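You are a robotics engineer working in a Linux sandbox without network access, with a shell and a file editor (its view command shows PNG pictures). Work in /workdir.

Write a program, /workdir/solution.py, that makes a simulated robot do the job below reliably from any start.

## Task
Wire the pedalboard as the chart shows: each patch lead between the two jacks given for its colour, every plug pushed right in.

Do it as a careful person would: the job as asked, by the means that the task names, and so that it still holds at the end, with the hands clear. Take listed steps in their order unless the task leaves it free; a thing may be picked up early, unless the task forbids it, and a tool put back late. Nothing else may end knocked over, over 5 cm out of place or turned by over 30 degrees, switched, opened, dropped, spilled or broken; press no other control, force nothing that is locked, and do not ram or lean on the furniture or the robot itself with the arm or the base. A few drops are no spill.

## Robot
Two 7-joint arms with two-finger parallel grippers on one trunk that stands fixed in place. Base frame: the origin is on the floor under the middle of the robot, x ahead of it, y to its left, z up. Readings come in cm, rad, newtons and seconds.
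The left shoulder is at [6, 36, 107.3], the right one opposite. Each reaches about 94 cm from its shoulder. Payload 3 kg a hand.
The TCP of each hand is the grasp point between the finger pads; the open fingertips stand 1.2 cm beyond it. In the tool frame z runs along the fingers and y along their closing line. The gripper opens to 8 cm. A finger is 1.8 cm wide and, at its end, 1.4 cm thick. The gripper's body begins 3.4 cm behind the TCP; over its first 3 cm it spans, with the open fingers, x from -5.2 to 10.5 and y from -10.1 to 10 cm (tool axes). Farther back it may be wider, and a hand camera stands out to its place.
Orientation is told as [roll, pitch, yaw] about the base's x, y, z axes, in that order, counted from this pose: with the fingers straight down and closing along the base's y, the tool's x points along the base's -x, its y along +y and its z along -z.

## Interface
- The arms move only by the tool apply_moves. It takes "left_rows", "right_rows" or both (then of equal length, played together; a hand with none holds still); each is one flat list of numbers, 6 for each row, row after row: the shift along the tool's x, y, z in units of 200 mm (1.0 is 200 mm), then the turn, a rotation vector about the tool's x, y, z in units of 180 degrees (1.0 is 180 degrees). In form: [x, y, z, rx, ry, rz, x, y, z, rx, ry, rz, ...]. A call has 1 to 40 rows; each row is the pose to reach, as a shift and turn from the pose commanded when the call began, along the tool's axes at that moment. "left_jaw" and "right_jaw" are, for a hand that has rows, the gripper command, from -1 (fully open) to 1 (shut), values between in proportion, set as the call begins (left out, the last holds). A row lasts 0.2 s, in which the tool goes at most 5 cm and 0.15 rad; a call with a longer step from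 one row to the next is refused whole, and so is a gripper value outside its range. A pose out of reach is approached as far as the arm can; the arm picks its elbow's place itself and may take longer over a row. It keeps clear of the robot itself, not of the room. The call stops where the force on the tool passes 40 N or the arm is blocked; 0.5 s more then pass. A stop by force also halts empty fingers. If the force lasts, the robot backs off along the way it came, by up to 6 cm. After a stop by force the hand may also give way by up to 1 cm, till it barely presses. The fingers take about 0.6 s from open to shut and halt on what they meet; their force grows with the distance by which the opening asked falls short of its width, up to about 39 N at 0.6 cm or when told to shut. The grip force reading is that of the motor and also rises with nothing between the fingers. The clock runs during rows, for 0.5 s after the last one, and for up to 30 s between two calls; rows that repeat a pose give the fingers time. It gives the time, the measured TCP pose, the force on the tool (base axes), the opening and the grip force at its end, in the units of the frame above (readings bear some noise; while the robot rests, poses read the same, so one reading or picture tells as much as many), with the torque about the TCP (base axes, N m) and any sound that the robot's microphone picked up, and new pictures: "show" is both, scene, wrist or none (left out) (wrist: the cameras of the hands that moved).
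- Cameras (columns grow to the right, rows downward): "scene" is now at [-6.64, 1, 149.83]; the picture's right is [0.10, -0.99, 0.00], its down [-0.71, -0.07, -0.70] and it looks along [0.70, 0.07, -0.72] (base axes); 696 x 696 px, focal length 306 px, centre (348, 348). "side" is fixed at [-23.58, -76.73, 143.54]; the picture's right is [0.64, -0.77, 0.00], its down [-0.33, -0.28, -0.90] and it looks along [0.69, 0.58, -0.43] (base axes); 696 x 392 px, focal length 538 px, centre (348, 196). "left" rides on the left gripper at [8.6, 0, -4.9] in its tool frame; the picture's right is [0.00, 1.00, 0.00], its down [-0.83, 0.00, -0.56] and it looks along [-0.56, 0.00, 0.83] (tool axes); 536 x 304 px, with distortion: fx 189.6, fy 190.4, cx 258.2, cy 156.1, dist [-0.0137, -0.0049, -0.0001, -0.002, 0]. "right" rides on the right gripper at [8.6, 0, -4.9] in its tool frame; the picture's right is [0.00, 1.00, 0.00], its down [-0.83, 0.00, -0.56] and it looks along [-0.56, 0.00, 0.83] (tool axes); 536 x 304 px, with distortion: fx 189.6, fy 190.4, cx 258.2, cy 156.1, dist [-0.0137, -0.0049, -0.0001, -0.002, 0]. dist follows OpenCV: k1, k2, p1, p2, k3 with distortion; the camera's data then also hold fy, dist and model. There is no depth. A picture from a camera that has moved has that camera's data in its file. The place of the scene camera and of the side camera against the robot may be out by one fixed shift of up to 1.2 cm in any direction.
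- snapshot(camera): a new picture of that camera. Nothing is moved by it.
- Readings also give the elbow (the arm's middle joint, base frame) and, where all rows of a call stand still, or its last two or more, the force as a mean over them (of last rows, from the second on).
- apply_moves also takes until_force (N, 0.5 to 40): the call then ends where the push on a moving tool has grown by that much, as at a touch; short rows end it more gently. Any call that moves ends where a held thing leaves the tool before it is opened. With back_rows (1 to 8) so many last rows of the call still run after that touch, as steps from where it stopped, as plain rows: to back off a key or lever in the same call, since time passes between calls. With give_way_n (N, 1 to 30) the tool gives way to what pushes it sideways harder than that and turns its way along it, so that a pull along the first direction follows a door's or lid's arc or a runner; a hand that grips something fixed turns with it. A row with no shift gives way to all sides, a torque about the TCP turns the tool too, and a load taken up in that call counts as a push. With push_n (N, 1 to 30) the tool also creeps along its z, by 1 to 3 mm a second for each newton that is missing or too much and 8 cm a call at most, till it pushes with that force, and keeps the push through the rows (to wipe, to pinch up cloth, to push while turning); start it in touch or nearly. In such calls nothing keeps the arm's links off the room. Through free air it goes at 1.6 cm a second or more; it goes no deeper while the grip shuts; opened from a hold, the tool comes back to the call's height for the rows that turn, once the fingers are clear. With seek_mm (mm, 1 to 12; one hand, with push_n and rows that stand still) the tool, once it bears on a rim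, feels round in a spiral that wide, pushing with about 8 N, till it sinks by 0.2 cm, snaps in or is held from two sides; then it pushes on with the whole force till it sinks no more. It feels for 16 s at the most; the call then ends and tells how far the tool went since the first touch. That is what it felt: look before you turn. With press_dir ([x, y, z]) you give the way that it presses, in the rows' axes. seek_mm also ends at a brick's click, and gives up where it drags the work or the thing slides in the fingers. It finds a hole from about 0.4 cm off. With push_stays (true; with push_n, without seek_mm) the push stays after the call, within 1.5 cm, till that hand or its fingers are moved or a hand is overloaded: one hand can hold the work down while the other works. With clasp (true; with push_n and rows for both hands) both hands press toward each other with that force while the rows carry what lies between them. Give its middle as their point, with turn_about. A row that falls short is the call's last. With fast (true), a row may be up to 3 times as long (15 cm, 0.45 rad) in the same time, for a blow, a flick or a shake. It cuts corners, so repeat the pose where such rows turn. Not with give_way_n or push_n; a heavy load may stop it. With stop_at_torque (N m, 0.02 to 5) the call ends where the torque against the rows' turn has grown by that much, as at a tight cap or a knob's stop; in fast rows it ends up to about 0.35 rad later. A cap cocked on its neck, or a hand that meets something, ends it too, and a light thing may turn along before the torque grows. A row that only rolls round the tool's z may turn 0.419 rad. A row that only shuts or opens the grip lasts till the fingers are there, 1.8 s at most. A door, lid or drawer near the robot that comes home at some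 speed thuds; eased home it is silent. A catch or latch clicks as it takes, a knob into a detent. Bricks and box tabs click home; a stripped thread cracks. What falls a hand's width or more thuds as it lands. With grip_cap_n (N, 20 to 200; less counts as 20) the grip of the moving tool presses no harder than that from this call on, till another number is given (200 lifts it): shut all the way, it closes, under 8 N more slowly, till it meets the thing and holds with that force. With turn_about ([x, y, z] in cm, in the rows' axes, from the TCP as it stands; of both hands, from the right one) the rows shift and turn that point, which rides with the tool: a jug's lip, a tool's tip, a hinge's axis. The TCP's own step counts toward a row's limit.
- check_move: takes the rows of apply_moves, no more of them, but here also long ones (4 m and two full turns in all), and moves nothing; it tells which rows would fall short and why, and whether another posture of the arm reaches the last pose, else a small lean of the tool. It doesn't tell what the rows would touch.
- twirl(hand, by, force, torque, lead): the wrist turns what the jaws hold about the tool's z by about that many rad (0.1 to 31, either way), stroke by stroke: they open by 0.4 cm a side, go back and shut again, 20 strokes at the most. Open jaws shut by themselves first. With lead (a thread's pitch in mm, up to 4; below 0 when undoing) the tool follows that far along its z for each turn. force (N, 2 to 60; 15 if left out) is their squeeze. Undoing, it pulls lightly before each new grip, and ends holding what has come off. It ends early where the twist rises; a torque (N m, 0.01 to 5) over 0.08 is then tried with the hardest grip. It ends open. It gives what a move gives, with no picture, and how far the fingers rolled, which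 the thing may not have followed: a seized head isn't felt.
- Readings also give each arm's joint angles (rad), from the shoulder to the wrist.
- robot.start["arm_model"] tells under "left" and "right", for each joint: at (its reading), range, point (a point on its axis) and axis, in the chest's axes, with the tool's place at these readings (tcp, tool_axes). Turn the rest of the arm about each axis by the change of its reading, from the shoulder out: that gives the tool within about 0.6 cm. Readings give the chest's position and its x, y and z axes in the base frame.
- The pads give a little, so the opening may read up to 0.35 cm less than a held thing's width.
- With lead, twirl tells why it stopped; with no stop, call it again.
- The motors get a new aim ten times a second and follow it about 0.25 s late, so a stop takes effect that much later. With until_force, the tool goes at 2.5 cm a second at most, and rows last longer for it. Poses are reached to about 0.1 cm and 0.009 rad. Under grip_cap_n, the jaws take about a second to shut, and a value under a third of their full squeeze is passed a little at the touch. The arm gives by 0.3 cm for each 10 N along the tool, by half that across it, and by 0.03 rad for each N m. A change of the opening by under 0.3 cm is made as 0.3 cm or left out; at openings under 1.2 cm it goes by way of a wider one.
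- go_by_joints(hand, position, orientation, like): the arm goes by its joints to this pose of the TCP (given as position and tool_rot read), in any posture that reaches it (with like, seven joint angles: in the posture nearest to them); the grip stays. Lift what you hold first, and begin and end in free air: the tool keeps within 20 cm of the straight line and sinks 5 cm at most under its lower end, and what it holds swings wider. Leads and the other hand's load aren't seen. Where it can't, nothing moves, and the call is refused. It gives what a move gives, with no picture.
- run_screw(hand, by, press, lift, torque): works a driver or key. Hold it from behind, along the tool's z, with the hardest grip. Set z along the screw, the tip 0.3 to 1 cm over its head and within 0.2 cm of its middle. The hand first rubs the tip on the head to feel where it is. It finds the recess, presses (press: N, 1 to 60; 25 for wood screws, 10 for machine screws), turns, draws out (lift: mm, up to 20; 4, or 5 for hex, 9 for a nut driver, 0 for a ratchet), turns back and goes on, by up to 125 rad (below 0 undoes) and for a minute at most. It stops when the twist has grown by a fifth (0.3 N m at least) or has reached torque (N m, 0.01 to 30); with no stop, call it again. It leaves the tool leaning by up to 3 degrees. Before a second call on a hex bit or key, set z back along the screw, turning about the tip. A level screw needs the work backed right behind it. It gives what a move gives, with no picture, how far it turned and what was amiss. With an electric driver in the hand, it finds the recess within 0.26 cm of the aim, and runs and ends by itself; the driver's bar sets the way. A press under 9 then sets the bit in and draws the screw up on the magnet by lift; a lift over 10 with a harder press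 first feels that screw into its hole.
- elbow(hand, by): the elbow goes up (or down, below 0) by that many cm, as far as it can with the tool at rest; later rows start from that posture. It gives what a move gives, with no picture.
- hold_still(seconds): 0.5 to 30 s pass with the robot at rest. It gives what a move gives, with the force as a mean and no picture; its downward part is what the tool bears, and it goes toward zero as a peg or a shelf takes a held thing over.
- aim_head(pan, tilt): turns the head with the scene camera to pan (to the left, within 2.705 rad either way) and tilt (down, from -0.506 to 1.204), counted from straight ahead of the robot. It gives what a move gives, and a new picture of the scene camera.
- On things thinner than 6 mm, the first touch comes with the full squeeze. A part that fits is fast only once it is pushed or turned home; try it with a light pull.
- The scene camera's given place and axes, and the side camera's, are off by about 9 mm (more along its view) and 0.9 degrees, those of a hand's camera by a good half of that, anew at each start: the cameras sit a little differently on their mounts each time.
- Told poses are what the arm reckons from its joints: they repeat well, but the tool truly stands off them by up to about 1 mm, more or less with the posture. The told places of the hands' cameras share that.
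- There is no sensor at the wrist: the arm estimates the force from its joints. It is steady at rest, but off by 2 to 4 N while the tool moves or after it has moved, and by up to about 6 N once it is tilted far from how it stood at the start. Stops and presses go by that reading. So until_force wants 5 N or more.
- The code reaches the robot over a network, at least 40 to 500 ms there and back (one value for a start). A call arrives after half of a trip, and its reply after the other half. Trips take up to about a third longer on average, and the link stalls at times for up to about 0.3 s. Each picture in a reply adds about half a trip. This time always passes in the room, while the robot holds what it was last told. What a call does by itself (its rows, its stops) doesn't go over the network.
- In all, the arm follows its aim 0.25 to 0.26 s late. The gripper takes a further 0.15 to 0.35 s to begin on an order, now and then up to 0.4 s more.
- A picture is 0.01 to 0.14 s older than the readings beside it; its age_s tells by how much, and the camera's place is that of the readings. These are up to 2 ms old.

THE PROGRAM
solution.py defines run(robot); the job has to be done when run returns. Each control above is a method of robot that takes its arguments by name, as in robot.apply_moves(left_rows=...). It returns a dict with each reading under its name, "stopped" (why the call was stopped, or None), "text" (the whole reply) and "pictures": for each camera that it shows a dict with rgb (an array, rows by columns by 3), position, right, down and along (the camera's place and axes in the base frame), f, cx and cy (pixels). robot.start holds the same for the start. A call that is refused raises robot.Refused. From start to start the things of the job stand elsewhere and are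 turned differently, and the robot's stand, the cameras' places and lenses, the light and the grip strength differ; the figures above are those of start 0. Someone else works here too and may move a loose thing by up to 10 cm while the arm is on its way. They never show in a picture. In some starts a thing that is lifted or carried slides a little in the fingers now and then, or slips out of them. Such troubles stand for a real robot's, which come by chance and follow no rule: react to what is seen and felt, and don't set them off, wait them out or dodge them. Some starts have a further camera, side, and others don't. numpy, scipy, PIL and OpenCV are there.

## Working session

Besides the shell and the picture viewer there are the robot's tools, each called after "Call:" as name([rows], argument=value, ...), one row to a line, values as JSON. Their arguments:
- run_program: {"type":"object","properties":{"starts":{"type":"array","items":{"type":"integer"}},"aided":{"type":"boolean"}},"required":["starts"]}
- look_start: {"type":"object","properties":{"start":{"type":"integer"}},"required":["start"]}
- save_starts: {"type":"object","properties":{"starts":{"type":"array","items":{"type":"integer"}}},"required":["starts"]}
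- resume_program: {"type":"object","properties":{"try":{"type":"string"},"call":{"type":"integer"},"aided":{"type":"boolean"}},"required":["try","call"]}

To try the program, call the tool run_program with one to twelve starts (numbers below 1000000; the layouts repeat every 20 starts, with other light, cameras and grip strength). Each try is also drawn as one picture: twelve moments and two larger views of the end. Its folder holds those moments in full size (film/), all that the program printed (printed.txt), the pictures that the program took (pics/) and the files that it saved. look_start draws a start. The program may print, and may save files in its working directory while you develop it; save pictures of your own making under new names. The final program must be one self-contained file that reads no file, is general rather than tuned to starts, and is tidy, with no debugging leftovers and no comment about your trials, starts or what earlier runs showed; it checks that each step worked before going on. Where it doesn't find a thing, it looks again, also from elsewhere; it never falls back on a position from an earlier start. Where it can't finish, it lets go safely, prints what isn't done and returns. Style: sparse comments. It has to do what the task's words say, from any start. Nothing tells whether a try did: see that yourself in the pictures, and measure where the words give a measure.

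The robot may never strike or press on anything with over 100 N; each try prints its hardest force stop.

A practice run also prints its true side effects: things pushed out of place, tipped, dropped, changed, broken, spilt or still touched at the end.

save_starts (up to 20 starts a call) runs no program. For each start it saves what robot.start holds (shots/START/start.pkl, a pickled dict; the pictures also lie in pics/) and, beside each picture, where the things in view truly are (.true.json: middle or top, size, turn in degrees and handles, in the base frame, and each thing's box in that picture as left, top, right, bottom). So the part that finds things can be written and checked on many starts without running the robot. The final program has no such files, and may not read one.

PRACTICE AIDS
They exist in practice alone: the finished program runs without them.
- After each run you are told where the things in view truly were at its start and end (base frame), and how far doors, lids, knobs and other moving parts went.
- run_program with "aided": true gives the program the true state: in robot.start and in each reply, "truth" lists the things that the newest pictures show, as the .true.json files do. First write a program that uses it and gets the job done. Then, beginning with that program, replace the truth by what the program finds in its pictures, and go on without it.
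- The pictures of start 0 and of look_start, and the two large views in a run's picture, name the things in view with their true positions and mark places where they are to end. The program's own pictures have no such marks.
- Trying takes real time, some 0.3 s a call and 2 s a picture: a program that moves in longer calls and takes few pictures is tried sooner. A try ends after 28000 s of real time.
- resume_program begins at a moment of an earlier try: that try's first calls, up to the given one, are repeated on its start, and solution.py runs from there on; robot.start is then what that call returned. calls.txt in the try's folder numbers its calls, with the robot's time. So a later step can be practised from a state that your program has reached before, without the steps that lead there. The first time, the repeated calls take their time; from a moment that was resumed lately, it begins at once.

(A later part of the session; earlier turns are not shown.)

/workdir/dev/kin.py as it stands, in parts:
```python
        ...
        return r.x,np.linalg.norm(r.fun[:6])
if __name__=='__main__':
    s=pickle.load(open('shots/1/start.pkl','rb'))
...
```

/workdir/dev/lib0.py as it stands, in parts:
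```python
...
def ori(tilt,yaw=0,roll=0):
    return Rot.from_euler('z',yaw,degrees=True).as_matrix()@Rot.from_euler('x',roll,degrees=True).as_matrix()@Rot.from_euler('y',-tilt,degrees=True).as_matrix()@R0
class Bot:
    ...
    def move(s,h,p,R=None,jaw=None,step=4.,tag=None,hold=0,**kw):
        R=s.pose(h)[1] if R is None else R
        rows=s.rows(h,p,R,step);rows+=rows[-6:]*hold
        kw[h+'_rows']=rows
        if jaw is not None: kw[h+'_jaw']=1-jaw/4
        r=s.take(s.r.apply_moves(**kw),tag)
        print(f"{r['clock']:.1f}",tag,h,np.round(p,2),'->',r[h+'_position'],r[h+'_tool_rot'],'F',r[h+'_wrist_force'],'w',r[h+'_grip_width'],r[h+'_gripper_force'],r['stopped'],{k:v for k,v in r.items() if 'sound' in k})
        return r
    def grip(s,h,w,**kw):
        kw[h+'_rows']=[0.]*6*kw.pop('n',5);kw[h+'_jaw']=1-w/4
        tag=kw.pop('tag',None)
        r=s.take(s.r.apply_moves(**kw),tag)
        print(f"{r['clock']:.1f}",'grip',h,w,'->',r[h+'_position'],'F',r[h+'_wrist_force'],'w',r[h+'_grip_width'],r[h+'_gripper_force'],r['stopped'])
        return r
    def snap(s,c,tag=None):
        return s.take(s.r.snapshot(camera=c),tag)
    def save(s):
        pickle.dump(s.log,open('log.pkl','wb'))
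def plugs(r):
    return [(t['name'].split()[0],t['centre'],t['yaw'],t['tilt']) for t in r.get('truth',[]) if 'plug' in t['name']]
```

Call:
run_program(starts=[3], aided=true)

```text
start 3: the program ran to its end; ended at 31 s after 20 calls; force stops 2, the hardest at 50 N; side effects: none; picture: runs/003_start3/film.png
truly, at the start (base frame, cm): red patch lead middle [61.7, -12.5, 76.2]; red jack plug middle [73.7, -10.8, 76.6], turned -90.0 degrees; red jack plug middle [73.7, -14.2, 76.6], turned -90.0 degrees; yellow patch lead middle [61.7, 1.9, 76.2]; yellow jack plug middle [73.7, 3.6, 76.6], turned -90.0 degrees; yellow jack plug middle [73.7, 0.2, 76.6], turned -90.0 degrees; blue patch lead middle [61.7, -26.9, 76.2]; blue jack plug middle [73.7, -25.2, 76.6], turned -90.0 degrees; blue jack plug middle [73.7, -28.6, 76.6], turned -90.0 degrees; green patch lead middle [61.7, -5.3, 76.2]; green jack plug middle [73.7, -3.6, 76.6], turned -90.0 degrees; green jack plug middle [73.7, -7.0, 76.6], turned -90.0 degrees; white patch lead middle [61.7, -19.7, 76.2]; white jack plug middle [73.7, -18.0, 76.6], turned -90.0 degrees; white jack plug middle [73.7, -21.4, 76.6], turned -90.0 degrees; pedalboard middle [72.8, 33.0, 80.1], turned -90.0 degrees
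truly, at the end (base frame, cm): red patch lead middle [61.7, -12.5, 76.2]; red jack plug middle [73.7, -10.8, 76.6], turned -90.0 degrees; red jack plug middle [73.7, -14.2, 76.6], turned -90.0 degrees; yellow patch lead middle [61.7, 1.9, 76.2]; yellow jack plug middle [73.7, 3.6, 76.6], turned -90.0 degrees; yellow jack plug middle [73.7, 0.2, 76.6], turned -90.0 degrees; blue patch lead middle [61.7, -26.9, 76.2]; blue jack plug middle [73.7, -25.2, 76.6], turned -90.0 degrees; blue jack plug middle [73.7, -28.6, 76.6], turned -90.0 degrees; green patch lead middle [61.7, -5.3, 76.2]; green jack plug middle [73.7, -3.6, 76.6], turned -90.0 degrees; green jack plug middle [73.7, -7.0, 76.6], turned -90.0 degrees; white patch lead middle [61.7, -19.7, 76.2]; white jack plug middle [73.7, -18.0, 76.6], turned -90.0 degrees; white jack plug middle [73.7, -21.4, 76.6], turned -90.0 degrees; wiring board middle [66.5, 33.0, 75.4], turned -90.0 degrees
67] F [0.4, -0.6, 2.2] w 0.0 31.1 None
23.3 lift left [72.6  3.6 85. ] -> [72.57, 3.63, 84.9] [-0.003, -0.264, -0.002] F [1.3, -0.4, -1.0] w 0.0 30.7 None {}
[('red', [73.7, -10.8, 76.6], -90.0, 90), ('red', [73.7, -14.2, 76.6], -90.0, 90), ('yellow', [73.7, 3.6, 76.6], -90.0, 90), ('yellow', [73.7, 0.2, 76.6], -90.0, 90), ('blue', [73.7, -25.2, 76.6], -90.0, 90), ('blue', [73.7, -28.6, 76.6], -90.0, 90), ('green', [73.7, -3.6, 76.6], -90.0, 90), ('green', [73.7, -7.0, 76.6], -90.0, 90), ('white', [73.7, -18.0, 76.6], -90.0, 90), ('white', [73.7, -21.4, 76.6], -90.0, 90)]
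27.0 carry left [62 28 85] -> [62.09, 28.03, 85.04] [-0.005, -0.258, -0.002] F [1.0, -1.0, 0.2] w 0.0 31.2 None {}
[('red', [73.7, -10.8, 76.6], -90.0, 90), ('red', [73.7, -14.2, 76.6], -90.0, 90), ('yellow', [73.7, 3.6, 76.6], -90.0, 90), ('yellow', [73.7, 0.2, 76.6], -90.0, 90), ('blue', [73.7, -25.2, 76.6], -90.0, 90), ('blue', [73.7, -28.6, 76.6], -90.0, 90), ('green', [73.7, -3.6, 76.6], -90.0, 90), ('green', [73.7, -7.0, 76.6], -90.0, 90), ('white', [73.7, -18.0, 76.6], -90.0, 90), ('white', [73.7, -21.4, 76.6], -90.0, 90)]
30.5 carry left [60 50 82] -> [59.98, 49.95, 82.08] [0.003, -0.258, 0.003] F [0.5, -1.9, -0.4] w 0.0 30.4 None {}
[('red', [73.7, -10.8, 76.6], -90.0, 90), ('red', [73.7, -14.2, 76.6], -90.0, 90), ('yellow', [73.7, 3.6, 76.6], -90.0, 90), ('yellow', [73.7, 0.2, 76.6], -90.0, 90), ('blue', [73.7, -25.2, 76.6], -90.0, 90), ('blue', [73.7, -28.6, 76.6], -90.0, 90), ('green', [73.7, -3.6, 76.6], -90.0, 90), ('green', [73.7, -7.0, 76.6], -90.0, 90), ('white', [73.7, -18.0, 76.6], -90.0, 90), ('white', [73.7, -21.4, 76.6], -90.0, 90)]
clock: 30.5
left_position: [59.98, 49.95, 82.08]
left_tool_rot: [0.003, -0.258, 0.003]
left_wrist_force: [0.5, -1.9, -0.4]
left_moment: [0.17, -0.03, 0.3]
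left_grip_width: 0.0
left_gripper_force: 30.4
left_joint angles: [-0.356, 0.424, 0.108, 2.346, 0.145, 0.124, -0.401]
left_elbow: [25.5, 42.3, 132.69]
right_position: [44.99, -40.0, 104.97]
right_tool_rot: [0.0, 0.0, 0.0]
right_wrist_force: [0.0, 1.6, 0.1]
right_moment: [-0.18, -0.14, 0.04]
right_grip_width: 7.99
right_gripper_force: 0.1
right_joint angles: [-0.021, -0.456, -0.077, 2.592, -0.04, 1.005, -0.07]
right_elbow: [-0.5, -36.49, 139.3]
left joints allow a turn about the tool's z of: [4.189, -3.142]
chest position: [-0.01, -0.03, 107.32]
chest axes: [[1.0, 0.0001, 0.0], [-0.0001, 1.0, 0.0002], [0.0, -0.0002, 1.0]]
head pan, tilt: [0.028, 0.84]
stops so far: 2, the hardest at 50 N
```

```bash
cd /workdir; ls runs/003_start3 runs/003_start3/pics; cut -c1-260 runs/003_start3/printed.txt | head -20; cat runs/003_start3/calls.txt | cut -c1-200
```

```text
runs/003_start3:
calls.txt
film
film.png
log.pkl
pics
printed.txt
solution.py

runs/003_start3/pics:
000_left.json
000_left.png
000_right.json
000_right.png
000_scene.json
000_scene.png
000_side.json
000_side.png
002_left.json
002_left.png
003_left.json
003_left.png
005_left.json
005_left.png
006_left.json
006_left.png
007_left.json
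007_left.png
008_left.json
008_left.png
010_left.json
010_left.png
011_side.json
011_side.png
013_left.json
013_left.png
015_left.json
015_left.png
016_left.json
016_left.png
017_side.json
017_side.png
018_left.json
018_left.png
020_left.json
020_left.png
020_scene.json
020_scene.png
021_left.json
021_left.png
021_scene.json
021_scene.png
022_side.json
022_side.png
023_left.json
023_left.png
023_scene.json
023_scene.png
024_side.json
024_side.png
[{'name': 'red patch lead', 'centre': [61.7, -12.5, 76.2], 'corners': [[70.6, -14.2, 76.6], [70.6, -10.8, 76.6], [54.7, -10.3, 76.1], [54.7, -13.9, 76.1]], 'top_z': 76.6}, {'name': 'red jack plug', 'centre': [73.7, -10.8, 76.6], 'size': [1.4, 1.4, 6.7], 'yaw':
1.4 None right [ 45 -40 105] -> [45.01, -40.01, 104.97] [0.004, -0.002, 0.002] F [0.0, 3.3, 1.9] w 7.99 0.1 None {}
3.3 far left [58 33 95] -> [57.98, 33.05, 95.05] [0.002, -0.262, -0.001] F [-0.6, -0.9, 0.2] w 3.02 0.0 None {}
5.2 jack left [60.  52.2 82. ] -> [60.03, 52.11, 81.86] [0.002, -0.26, -0.002] F [1.3, -0.7, 0.4] w 3.02 0.1 None {}
6.6 jack left [60.  42.6 82. ] -> [60.02, 42.64, 82.08] [-0.005, -0.262, 0.004] F [0.2, 2.0, 0.5] w 3.02 0.1 None {}
8.0 jack left [60 33 82] -> [59.88, 33.0, 81.98] [-0.003, -0.26, 0.004] F [1.3, 1.5, -0.3] w 3.02 0.0 None {}
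9.3 jack left [60.  23.4 82. ] -> [60.04, 23.43, 81.97] [0.005, -0.267, -0.005] F [0.3, 0.8, -0.3] w 3.02 0.1 None {}
10.9 jack left [60.  13.8 82. ] -> [59.95, 13.76, 82.08] [-0.002, -0.26, -0.003] F [1.5, 1.2, 0.5] w 3.02 0.1 None {}
12.6 jack left [64 33 80] -> [63.99, 32.98, 79.95] [-0.004, -0.26, 0.002] F [0.9, -0.3, 0.3] w 3.02 0.0 None {}
taken
14.2 None left [58 33 90] -> [57.95, 32.98, 89.94] [0.007, -0.262, 0.0] F [2.8, 0.3, 1.2] w 3.02 0.1 None {}
16.5 plug left [70.   3.6 88. ] -> [70.07, 3.5, 88.12] [0.003, -0.262, 0.005] F [0.7, 0.1, -0.2] w 3.02 0.0 None {}
18.0 plug left [72.6  3.6 80. ] -> [72.2, 3.61, 81.09] [-0.002, -0.262, -0.003] F [1.8, -1.4, 1.8] w 3.02 0.0 stopped in row 3 (left hand): the force on the tool passed its limit at 40 N (the readings are from after the stop); the commanded pose is now the mea
19.5 plug left [72.6  3.6 77.4] -> [72.67, 3.94, 80.61] [0.07, -0.272, 0.018] F [-0.1, -1.4, 0.0] w 3.02 0.2 stopped in row 4 (left hand): the force on the tool passed its limit at 50 N (the readings are from after the stop); the commanded pose is now the meas
21.9 grip left 0 -> [72.57, 3.78, 80.67] F [0.4, -0.6, 2.2] w 0.0 31.1 None
23.3 lift left [72.6  3.6 85. ] -> [72.57, 3.63, 84.9] [-0.003, -0.264, -0.002] F [1.3, -0.4, -1.0] w 0.0 30.7 None {}
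[('red', [73.7, -10.8, 76.6], -90.0, 90), ('red', [73.7, -14.2, 76.6], -90.0, 90), ('yellow', [73.7, 3.6, 76.6], -90.0, 90), ('yellow', [73.7, 0.2, 76.6], -90.0, 90), ('blue', [73.7, -25.2, 76.6], -90.0, 90), ('blue', [73.7, -28.6, 76.6], -90.0, 90), ('green',
27.0 carry left [62 28 85] -> [62.09, 28.03, 85.04] [-0.005, -0.258, -0.002] F [1.0, -1.0, 0.2] w 0.0 31.2 None {}
[('red', [73.7, -10.8, 76.6], -90.0, 90), ('red', [73.7, -14.2, 76.6], -90.0, 90), ('yellow', [73.7, 3.6, 76.6], -90.0, 90), ('yellow', [73.7, 0.2, 76.6], -90.0, 90), ('blue', [73.7, -25.2, 76.6], -90.0, 90), ('blue', [73.7, -28.6, 76.6], -90.0, 90), ('green',
30.5 carry left [60 50 82] -> [59.98, 49.95, 82.08] [0.003, -0.258, 0.003] F [0.5, -1.9, -0.4] w 0.0 30.4 None {}
1 1.4 s apply_moves
2 3.3 s apply_moves
3 5.2 s apply_moves
4 6.6 s apply_moves
5 8.0 s apply_moves
6 9.3 s apply_moves
7 10.9 s apply_moves
8 12.6 s apply_moves
9 12.9 s snapshot
10 14.2 s apply_moves
11 16.5 s apply_moves
12 18.0 s apply_moves
13 19.5 s apply_moves
14 19.8 s snapshot
15 21.9 s apply_moves
16 23.3 s apply_moves
17 27.0 s apply_moves
18 27.3 s snapshot
19 30.5 s apply_moves
20 30.8 s snapshot
```

View /workdir/runs/003_start3/film.png

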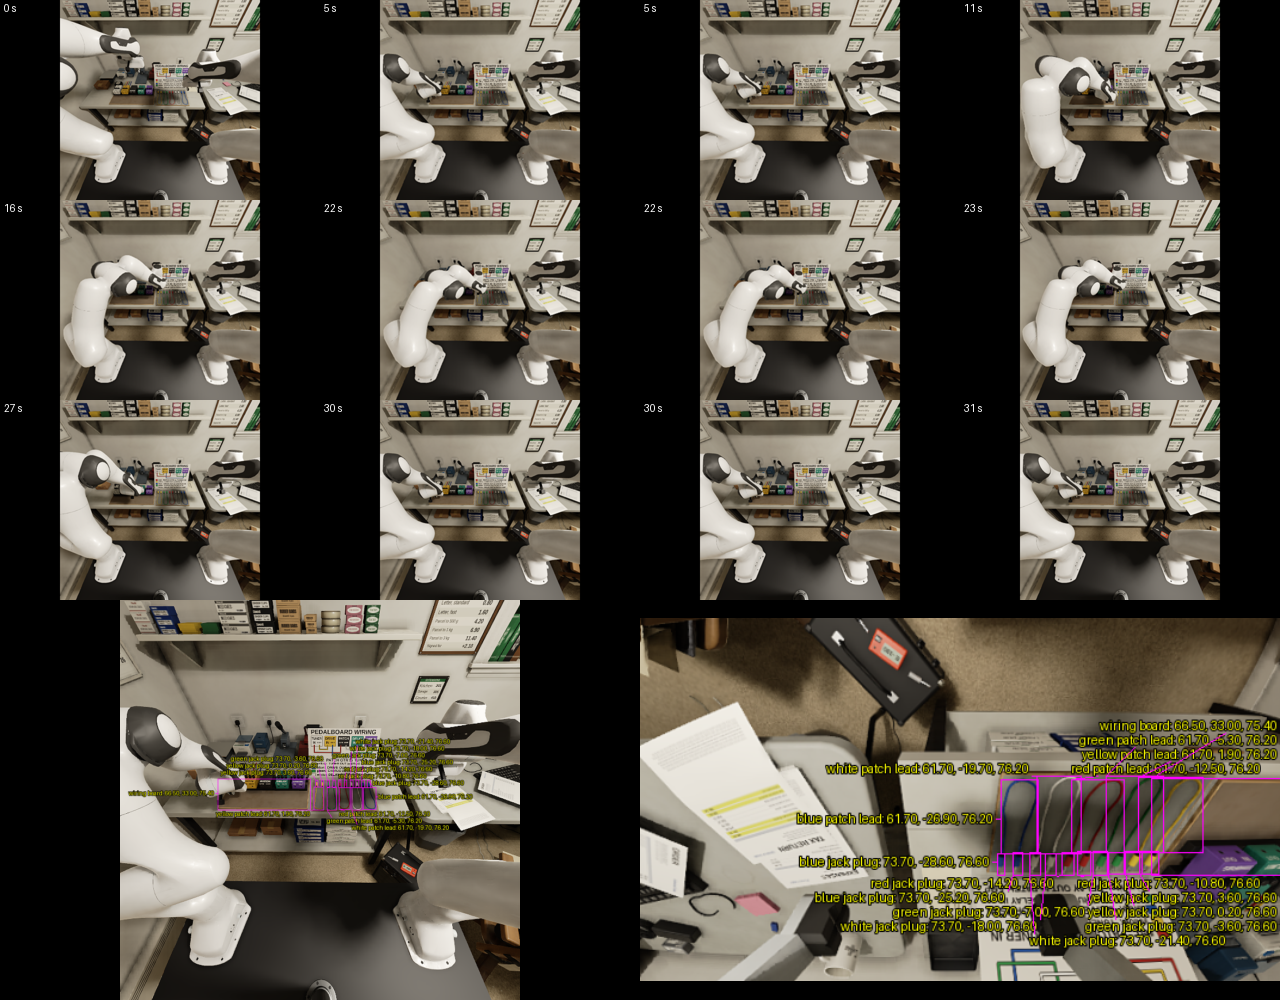

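```bash
cd /workdir; cat > dev/sheet.py <<'EOF'
import sys,cv2,numpy as np
def sheet(files,out,cols=2,s=1.5):
    ims=[cv2.imread(f) if isinstance(f,str) else f for f in files]
    h=max(i.shape[0] for i in ims);w=max(i.shape[1] for i in ims)
    t=[]
    for f,i in zip(files,ims):
        i=cv2.copyMakeBorder(i,0,h-i.shape[0],0,w-i.shape[1],0)
        i=cv2.resize(i,None,fx=s,fy=s,interpolation=cv2.INTER_CUBIC)
        if isinstance(f,str): cv2.putText(i,f.split('/')[-1],(4,14),0,0.5,(0,255,255),1)
        t.append(i)
    while len(t)%cols: t.append(np.zeros_like(t[0]))
    cv2.imwrite(out,np.vstack([np.hstack(t[k:k+cols]) for k in range(0,len(t),cols)]))
if __name__=='__main__':
    sheet(sys.argv[4:],sys.argv[1],int(sys.argv[2]),float(sys.argv[3]))
EOF
P=runs/003_start3/pics; python3 dev/sheet.py v/a.png 2 1.5 $P/002_left.png $P/003_left.png $P/005_left.png $P/006_left.png $P/008_left.png $P/010_left.png $P/013_left.png $P/016_left.png
python3 dev/sheet.py v/b.png 2 1.2 $P/011_side.png $P/017_side.png
```

```text
(no output)
```

View /workdir/v/a.png

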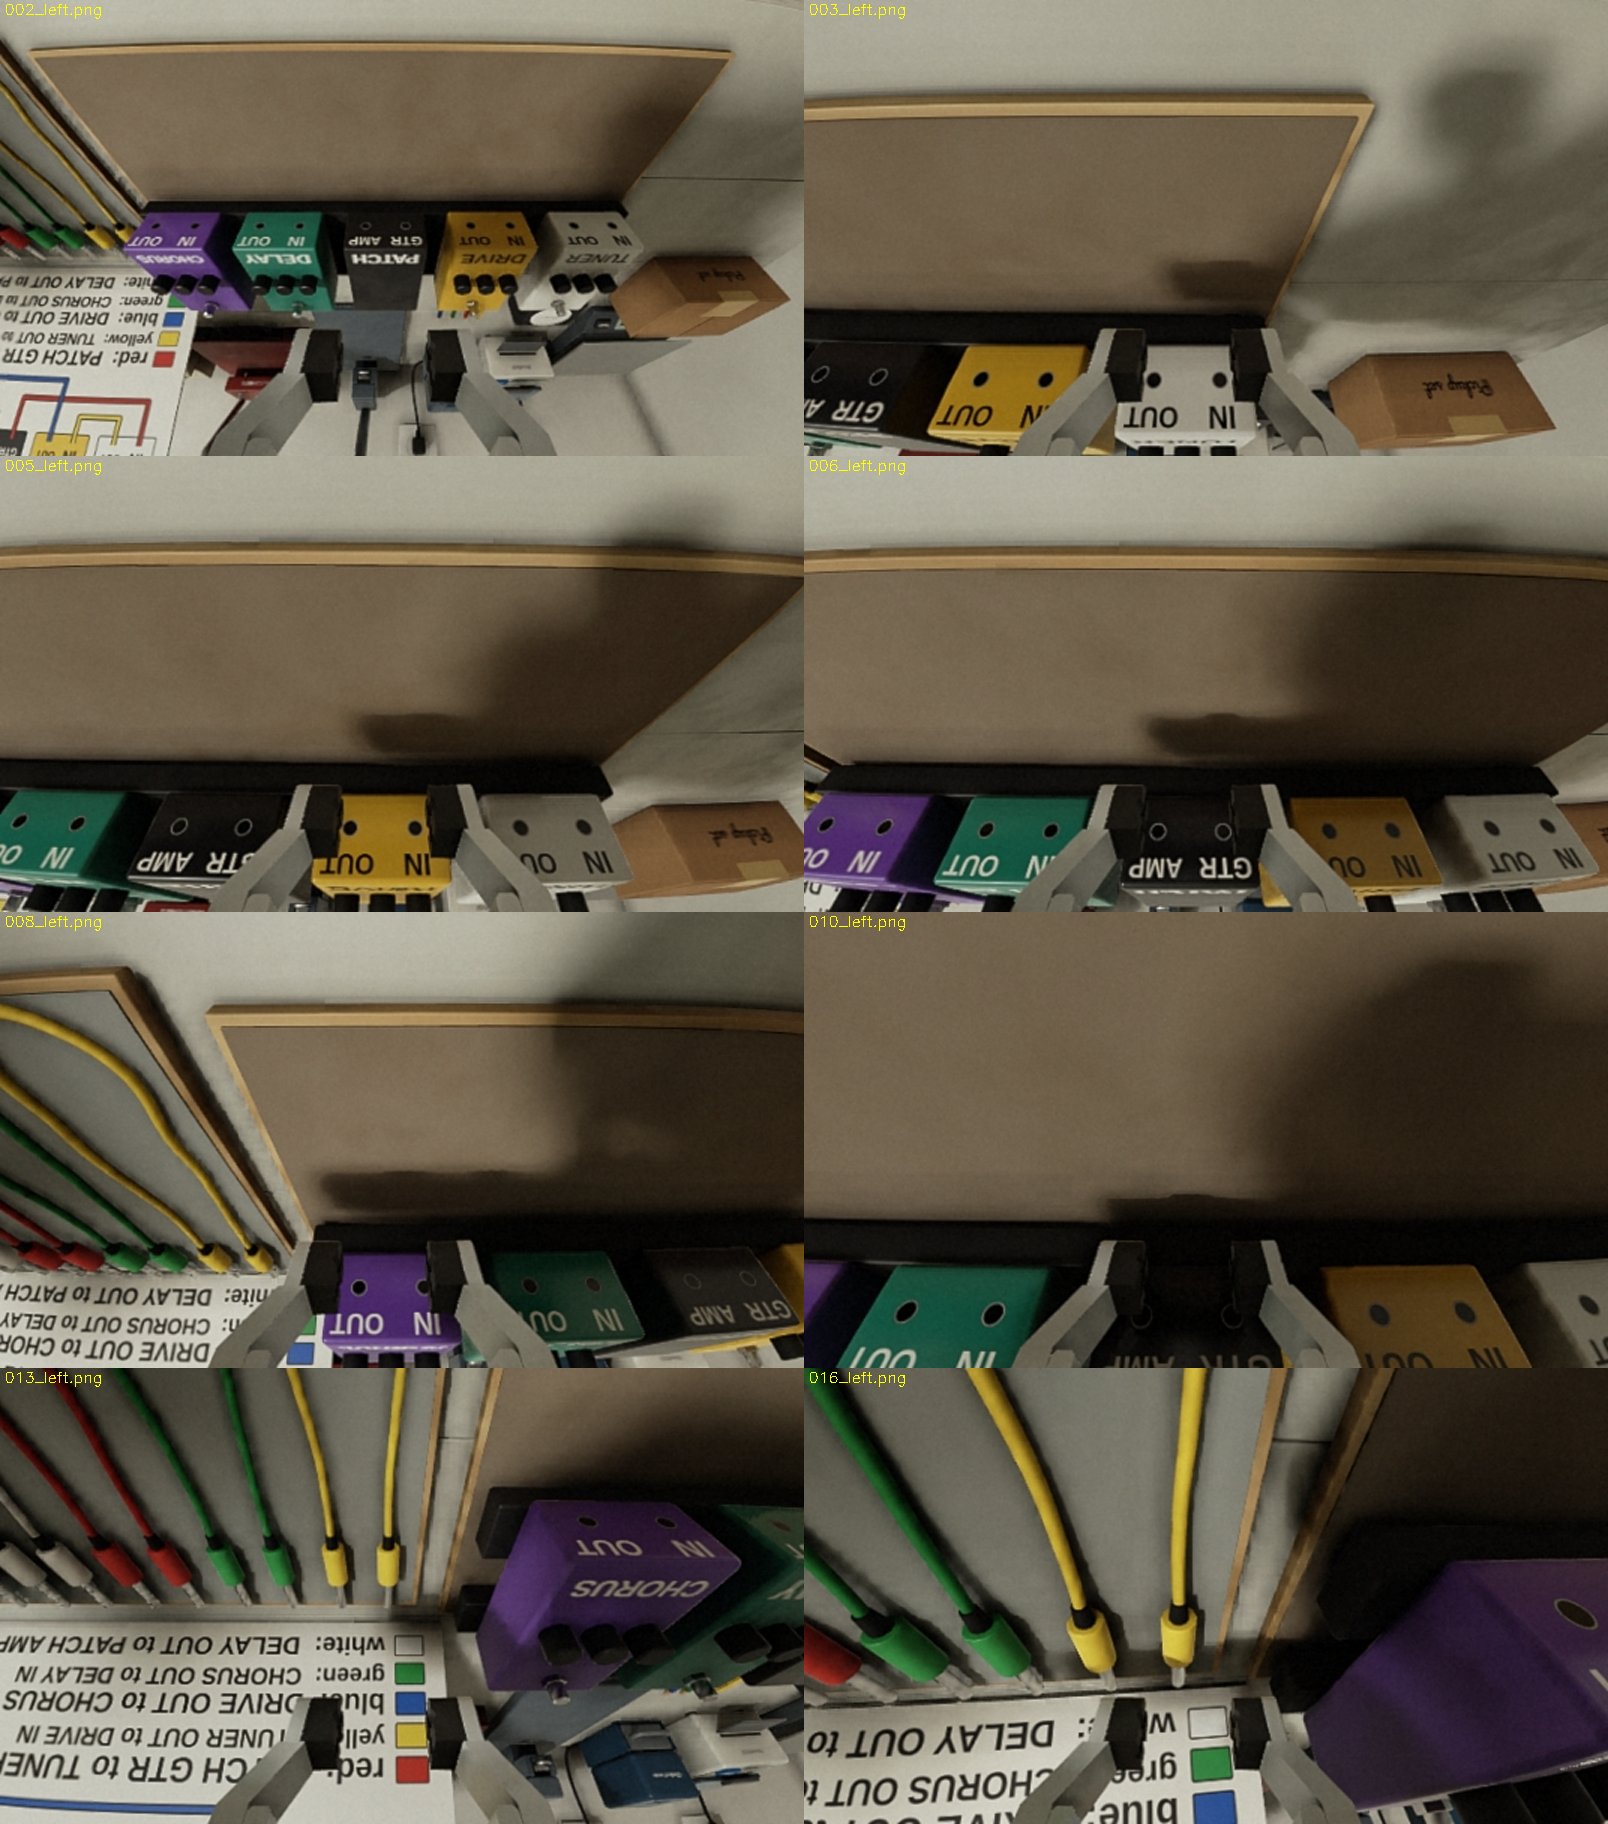

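View /workdir/v/b.png

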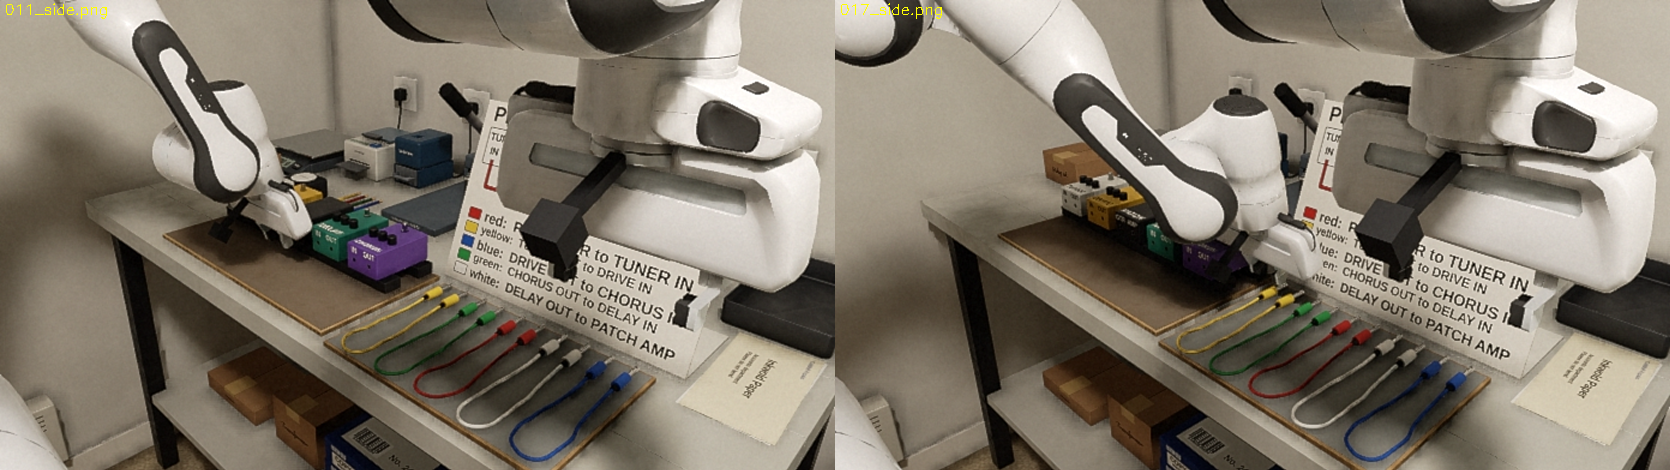

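```bash
cd /workdir; cat > dev/geo.py <<'EOF'
import numpy as np, cv2, pickle
from scipy.spatial.transform import Rotation as Rot
from scipy.optimize import least_squares
R0=np.diag([-1.,1,-1])
class Cam:
    def __init__(s,pic,corr=None):
        s.rgb=pic['rgb'];s.p=np.array(pic['position'],float);s.R=np.array([pic['right'],pic['down'],pic['along']],float).T
        s.K=np.array([[pic['f'],0,pic['cx']],[0,pic.get('fy',pic['f']),pic['cy']],[0,0,1.]]);s.d=np.array(pic.get('dist',np.zeros(5)),float)
        if corr is not None:
            s.p=s.p+s.R@corr[:3];s.R=s.R@Rot.from_rotvec(corr[3:6]).as_matrix()
    def proj(s,P):
        P=np.asarray(P,float);q=(P-s.p)@s.R
        x=q[...,0]/q[...,2];y=q[...,1]/q[...,2];r=x*x+y*y;k1,k2,p1,p2,k3=s.d
        g=1+k1*r+k2*r*r+k3*r**3
        return np.stack([s.K[0,0]*(x*g+2*p1*x*y+p2*(r+2*x*x))+s.K[0,2],s.K[1,1]*(y*g+p1*(r+2*y*y)+2*p2*x*y)+s.K[1,2]],-1)
    def ray(s,uv):
        uv=np.asarray(uv,float);n=cv2.undistortPointsIter(uv.reshape(-1,1,2),s.K,s.d,None,None,(3,30,1e-9)).reshape(uv.shape)
        d=np.concatenate([n,np.ones(n.shape[:-1]+(1,))],-1)@s.R.T
        return d/np.linalg.norm(d,axis=-1,keepdims=True)
    def hit(s,uv,axis,val):
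        d=s.ray(uv);return s.p+d*((val-s.p[axis])/d[...,axis])[...,None]
    def rect(s,o,eu,ev,nu,nv):
        P=np.asarray(o,float)+np.arange(nu)[None,:,None]*np.asarray(eu)+np.arange(nv)[:,None,None]*np.asarray(ev)
        m=s.proj(P).astype(np.float32)
        return cv2.remap(s.rgb,m[...,0],m[...,1],cv2.INTER_CUBIC)
def load(run):
    return pickle.load(open(f'/workdir/runs/{run}/log.pkl','rb'))
EOF
cat > dev/t1.py <<'EOF'
import sys;sys.path.insert(0,'dev')
from geo import *
L=load('003_start3')
out=[]
for tag,r in L[:7]:
    c=Cam(r['pictures']['left'])
    out.append(c.rect([67.4,59,85],[0,-0.033,0],[0,0,-0.033],1580,290)[:,:,::-1])
cv2.imwrite('v/a.png',np.vstack(out[:6]))
for tag,r in L[:3]:
    p=r['pictures']['left'];R=Rot.from_euler('xyz',r['left_tool_rot']).as_matrix()@R0
    print(R.T@(p['position']-np.array(r['left_position'])),R.T@p['along'],R.T@p['right'])
EOF
python3 dev/t1.py
```

```text
[ 8.61193095  0.03029896 -4.94945727] [-5.62320075e-01 -3.96433438e-04  8.26866686e-01] [2.68708983e-04 1.00000053e+00 6.85544736e-04]
[ 8.61674418  0.05070305 -4.95152995] [-0.56179088 -0.00094346  0.82733193] [3.54656324e-04 1.00000022e+00 1.38826620e-03]
[ 8.57752165  0.05347377 -4.96131665] [-0.56090779 -0.00098556  0.82784831] [-7.78059507e-04  1.00001466e+00  5.92328292e-04]
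```

View /workdir/v/a.png

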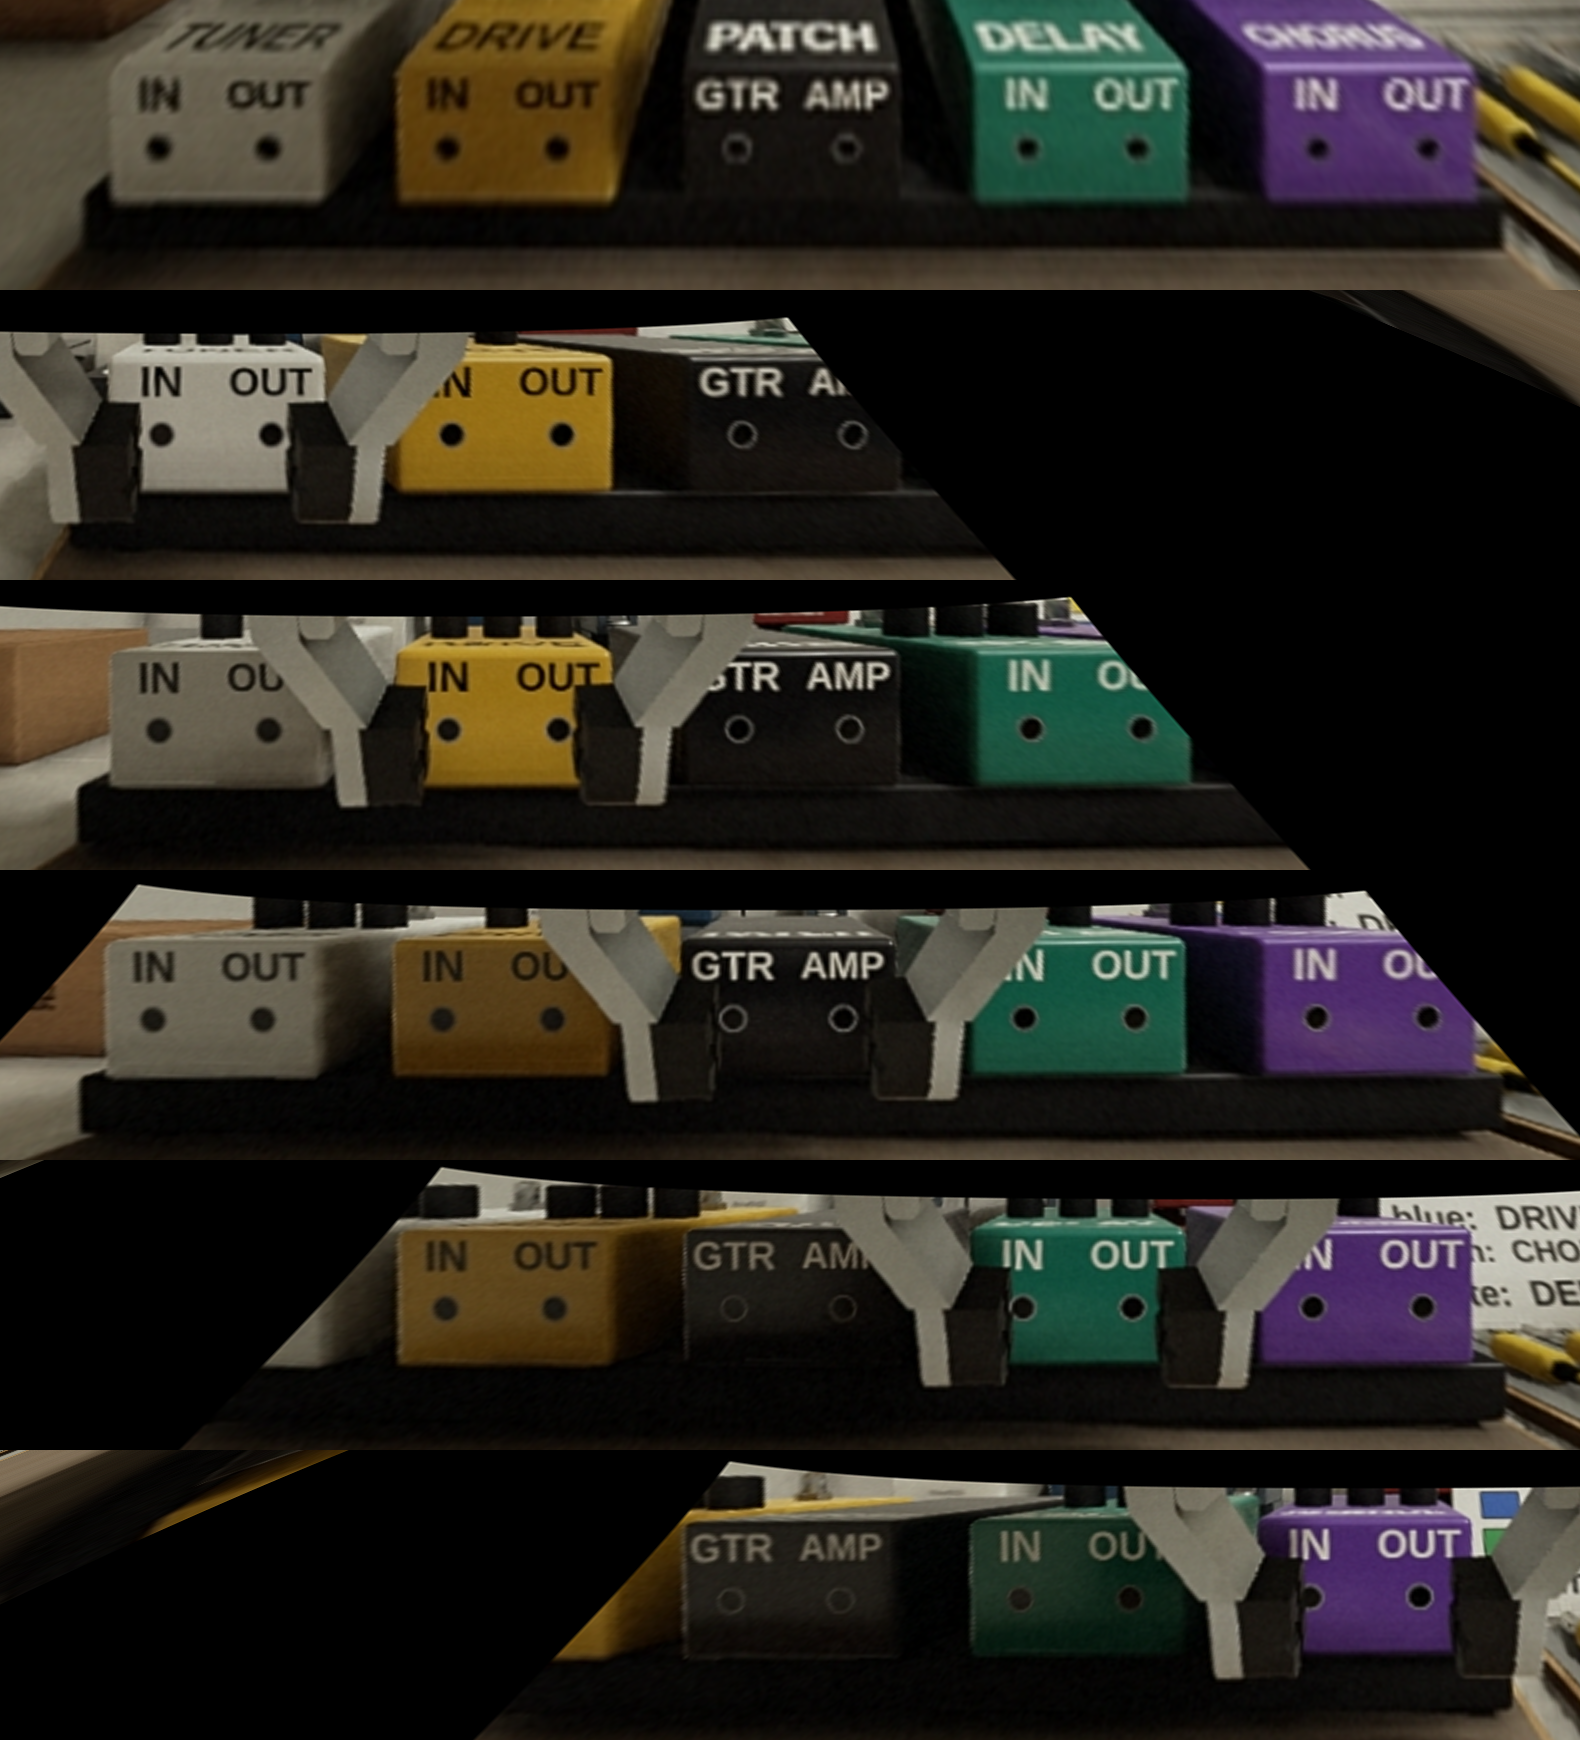

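```bash
cd /workdir; cat > dev/e2.py <<'EOF'
def run(robot):
    b=Bot(robot)
    try:
        b.move('right',[45,-40,105],ori(0))
        b.move('left',[60,33,92],ori(15),jaw=8.0,show='wrist',tag='cal',hold=1)
        for p,o in (([62,42,88],(0,0,0)),([60,24,88],(35,0,0)),([60,24,88],(15,35,0)),([60,42,88],(15,-35,0)),([60,33,88],(15,0,22)),([60,33,88],(15,0,-22))):
            b.move('left',p,ori(*o),show='wrist',tag='cal',hold=1)
        b.move('left',[70,-3.6,88],ori(15),jaw=3,show='wrist',tag='plug')
        b.move('left',[72.6,-3.6,80],ori(15),show='wrist',tag='plug')
        b.move('left',[72.4,-3.6,77.4],ori(15),show='wrist',tag='plug',step=1,until_force=8)
        b.snap('side')
        b.grip('left',0,show='wrist')
        r=b.move('left',[70,-3.6,85],ori(15),show='both',tag='lift',step=2);print(plugs(r)[6:8])
        r=b.move('left',[60,-3.6,85],ori(15),step=2)
        r=b.move('left',[60,25.6,82],ori(15),show='both',tag='carry',step=2);print(plugs(r))
        b.snap('side')
        r=b.move('left',[61.5,25.3,80.8],ori(15),show='wrist',tag='pre',step=2)
    finally:
        b.save()
EOF
cat dev/lib0.py dev/e2.py > solution.py
```

```text
(no output)
```

Call:
run_program(starts=[3], aided=true)

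```text
start 3: the program ran to its end; ended at 34 s after 18 calls; force stops 0; side effects: none; picture: runs/004_start3/film.png
truly, at the start (base frame, cm): red patch lead middle [61.7, -12.5, 76.2]; red jack plug middle [73.7, -10.8, 76.6], turned -90.0 degrees; red jack plug middle [73.7, -14.2, 76.6], turned -90.0 degrees; yellow patch lead middle [61.7, 1.9, 76.2]; yellow jack plug middle [73.7, 3.6, 76.6], turned -90.0 degrees; yellow jack plug middle [73.7, 0.2, 76.6], turned -90.0 degrees; blue patch lead middle [61.7, -26.9, 76.2]; blue jack plug middle [73.7, -25.2, 76.6], turned -90.0 degrees; blue jack plug middle [73.7, -28.6, 76.6], turned -90.0 degrees; green patch lead middle [61.7, -5.3, 76.2]; green jack plug middle [73.7, -3.6, 76.6], turned -90.0 degrees; green jack plug middle [73.7, -7.0, 76.6], turned -90.0 degrees; white patch lead middle [61.7, -19.7, 76.2]; white jack plug middle [73.7, -18.0, 76.6], turned -90.0 degrees; white jack plug middle [73.7, -21.4, 76.6], turned -90.0 degrees; pedalboard middle [72.8, 33.0, 80.1], turned -90.0 degrees
truly, at the end (base frame, cm): red patch lead middle [61.7, -12.5, 76.2]; red jack plug middle [73.7, -10.8, 76.6], turned -90.0 degrees; red jack plug middle [73.7, -14.2, 76.6], turned -90.0 degrees; yellow patch lead middle [61.7, 1.9, 76.2]; yellow jack plug middle [73.7, 3.6, 76.6], turned -90.0 degrees; yellow jack plug middle [73.7, 0.2, 76.6], turned -90.0 degrees; blue patch lead middle [61.7, -26.9, 76.2]; blue jack plug middle [73.7, -25.2, 76.6], turned -90.0 degrees; blue jack plug middle [73.7, -28.6, 76.6], turned -90.0 degrees; green patch lead middle [61.7, -5.3, 76.2]; green jack plug middle [73.8, -3.6, 76.6], turned -90.0 degrees; green jack plug middle [73.8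, -7.0, 76.6], turned -89.0 degrees; white patch lead middle [61.7, -19.7, 76.2]; white jack plug middle [73.7, -18.0, 76.6], turned -90.0 degrees; white jack plug middle [73.7, -21.4, 76.6], turned -90.0 degrees; wiring board middle [66.5, 33.0, 75.4], turned -90.0 degrees
1.4 None right [ 45 -40 105] -> [44.99, -39.98, 104.98] [0.004, -0.002, 0.002] F [-0.1, 3.4, 1.5] w 7.99 0.1 None {}
3.5 cal left [60 33 92] -> [60.0, 33.05, 91.96] [-0.002, -0.26, 0.001] F [-0.4, -0.8, 0.5] w 7.99 0.0 None {}
5.0 cal left [62 42 88] -> [61.98, 42.01, 88.0] [-0.002, 0.0, -0.004] F [1.0, -1.1, 0.4] w 7.99 0.0 None {}
7.3 cal left [60 24 88] -> [60.12, 23.91, 88.02] [-0.002, -0.609, 0.002] F [1.4, 0.2, 0.5] w 7.99 0.1 None {}
9.4 cal left [60 24 88] -> [59.97, 24.0, 87.99] [0.005, -0.267, 0.611] F [0.3, 0.4, 0.0] w 7.99 0.1 None {}
12.4 cal left [60 42 88] -> [60.0, 42.06, 87.98] [0.0, -0.269, -0.611] F [0.9, -0.9, -0.4] w 7.99 0.1 None {}
14.5 cal left [60 33 88] -> [60.04, 32.94, 87.91] [0.398, -0.239, -0.098] F [2.1, 1.7, 0.7] w 7.99 0.0 None {}
16.7 cal left [60 33 88] -> [59.96, 33.07, 88.05] [-0.393, -0.244, 0.094] F [0.9, -0.4, -0.6] w 7.99 0.1 None {}
19.7 plug left [70.  -3.6 88. ] -> [70.11, -3.64, 88.05] [-0.002, -0.257, 0.0] F [-0.1, 0.5, -0.6] w 3.02 0.0 None {}
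21.0 plug left [72.6 -3.6 80. ] -> [72.58, -3.57, 80.0] [0.0, -0.262, 0.0] F [0.5, 1.3, 1.1] w 3.02 0.0 None {}
22.9 plug left [72.4 -3.6 77.4] -> [72.54, -3.52, 78.45] [-0.002, -0.262, 0.0] F [0.6, 0.2, 1.9] w 3.02 0.0 stopped in row 3 (left hand): the force on the tool changed by as much as was asked; the commanded pose now lies on the row's line, as far along as the tool got {}
25.3 grip left 0 -> [72.54, -3.66, 78.66] F [-0.4, 0.3, 5.3] w 0.0 31.3 None
26.8 lift left [70.  -3.6 85. ] -> [69.96, -3.51, 84.75] [0.0, -0.262, 0.0] F [1.0, 0.1, 0.5] w 0.0 30.9 None {}
[('green', [73.8, -3.6, 76.6], -90.0, 90), ('green', [73.8, -7.0, 76.6], -89.0, 90)]
28.7 None left [60.  -3.6 85. ] -> [60.01, -3.59, 85.04] [-0.002, -0.264, 0.0] F [2.2, 0.0, -0.1] w 0.0 31.3 None {}
32.5 carry left [60.  25.6 82. ] -> [59.86, 25.56, 82.07] [-0.002, -0.262, 0.0] F [0.6, -0.3, 0.4] w 0.0 31.5 None {}
[('red', [73.7, -10.8, 76.6], -90.0, 90), ('red', [73.7, -14.2, 76.6], -90.0, 90), ('yellow', [73.7, 3.6, 76.6], -90.0, 90), ('yellow', [73.7, 0.2, 76.6], -90.0, 90), ('blue', [73.7, -25.2, 76.6], -90.0, 90), ('blue', [73.7, -28.6, 76.6], -90.0, 90), ('green', [73.8, -3.6, 76.6], -90.0, 90), ('green', [73.8, -7.0, 76.6], -89.0, 90), ('white', [73.7, -18.0, 76.6], -90.0, 90), ('white', [73.7, -21.4, 76.6], -90.0, 90)]
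34.0 pre left [61.5 25.3 80.8] -> [61.52, 25.3, 80.81] [0.0, -0.26, 0.009] F [0.2, 0.4, 0.7] w 0.0 31.3 None {}
```

```bash
cd /workdir; P=runs/004_start3/pics; ls $P | grep png | tr '\n' ' '; python3 - <<'EOF'
import sys;sys.path.insert(0,'dev')
from geo import *
from sheet import sheet
L=load('004_start3')
ims=[r['pictures']['left']['rgb'][:,:,::-1] for t,r in L if 'left' in r['pictures']]
sheet(ims[7:11],'v/a.png',2,1.5)
s=[r['pictures']['side']['rgb'][:,:,::-1] for t,r in L if 'side' in r['pictures']]
cv2.imwrite('v/b.png',cv2.resize(s[0][120:340,250:520],None,fx=4,fy=4,interpolation=cv2.INTER_CUBIC))
EOF
```

```text
000_left.png 000_right.png 000_scene.png 000_side.png 002_left.png 003_left.png 005_left.png 006_left.png 007_left.png 009_left.png 010_left.png 011_left.png 013_left.png 014_left.png 015_side.png 016_left.png 018_left.png 018_scene.png 020_left.png 020_scene.png 021_side.png 022_left.png 
```

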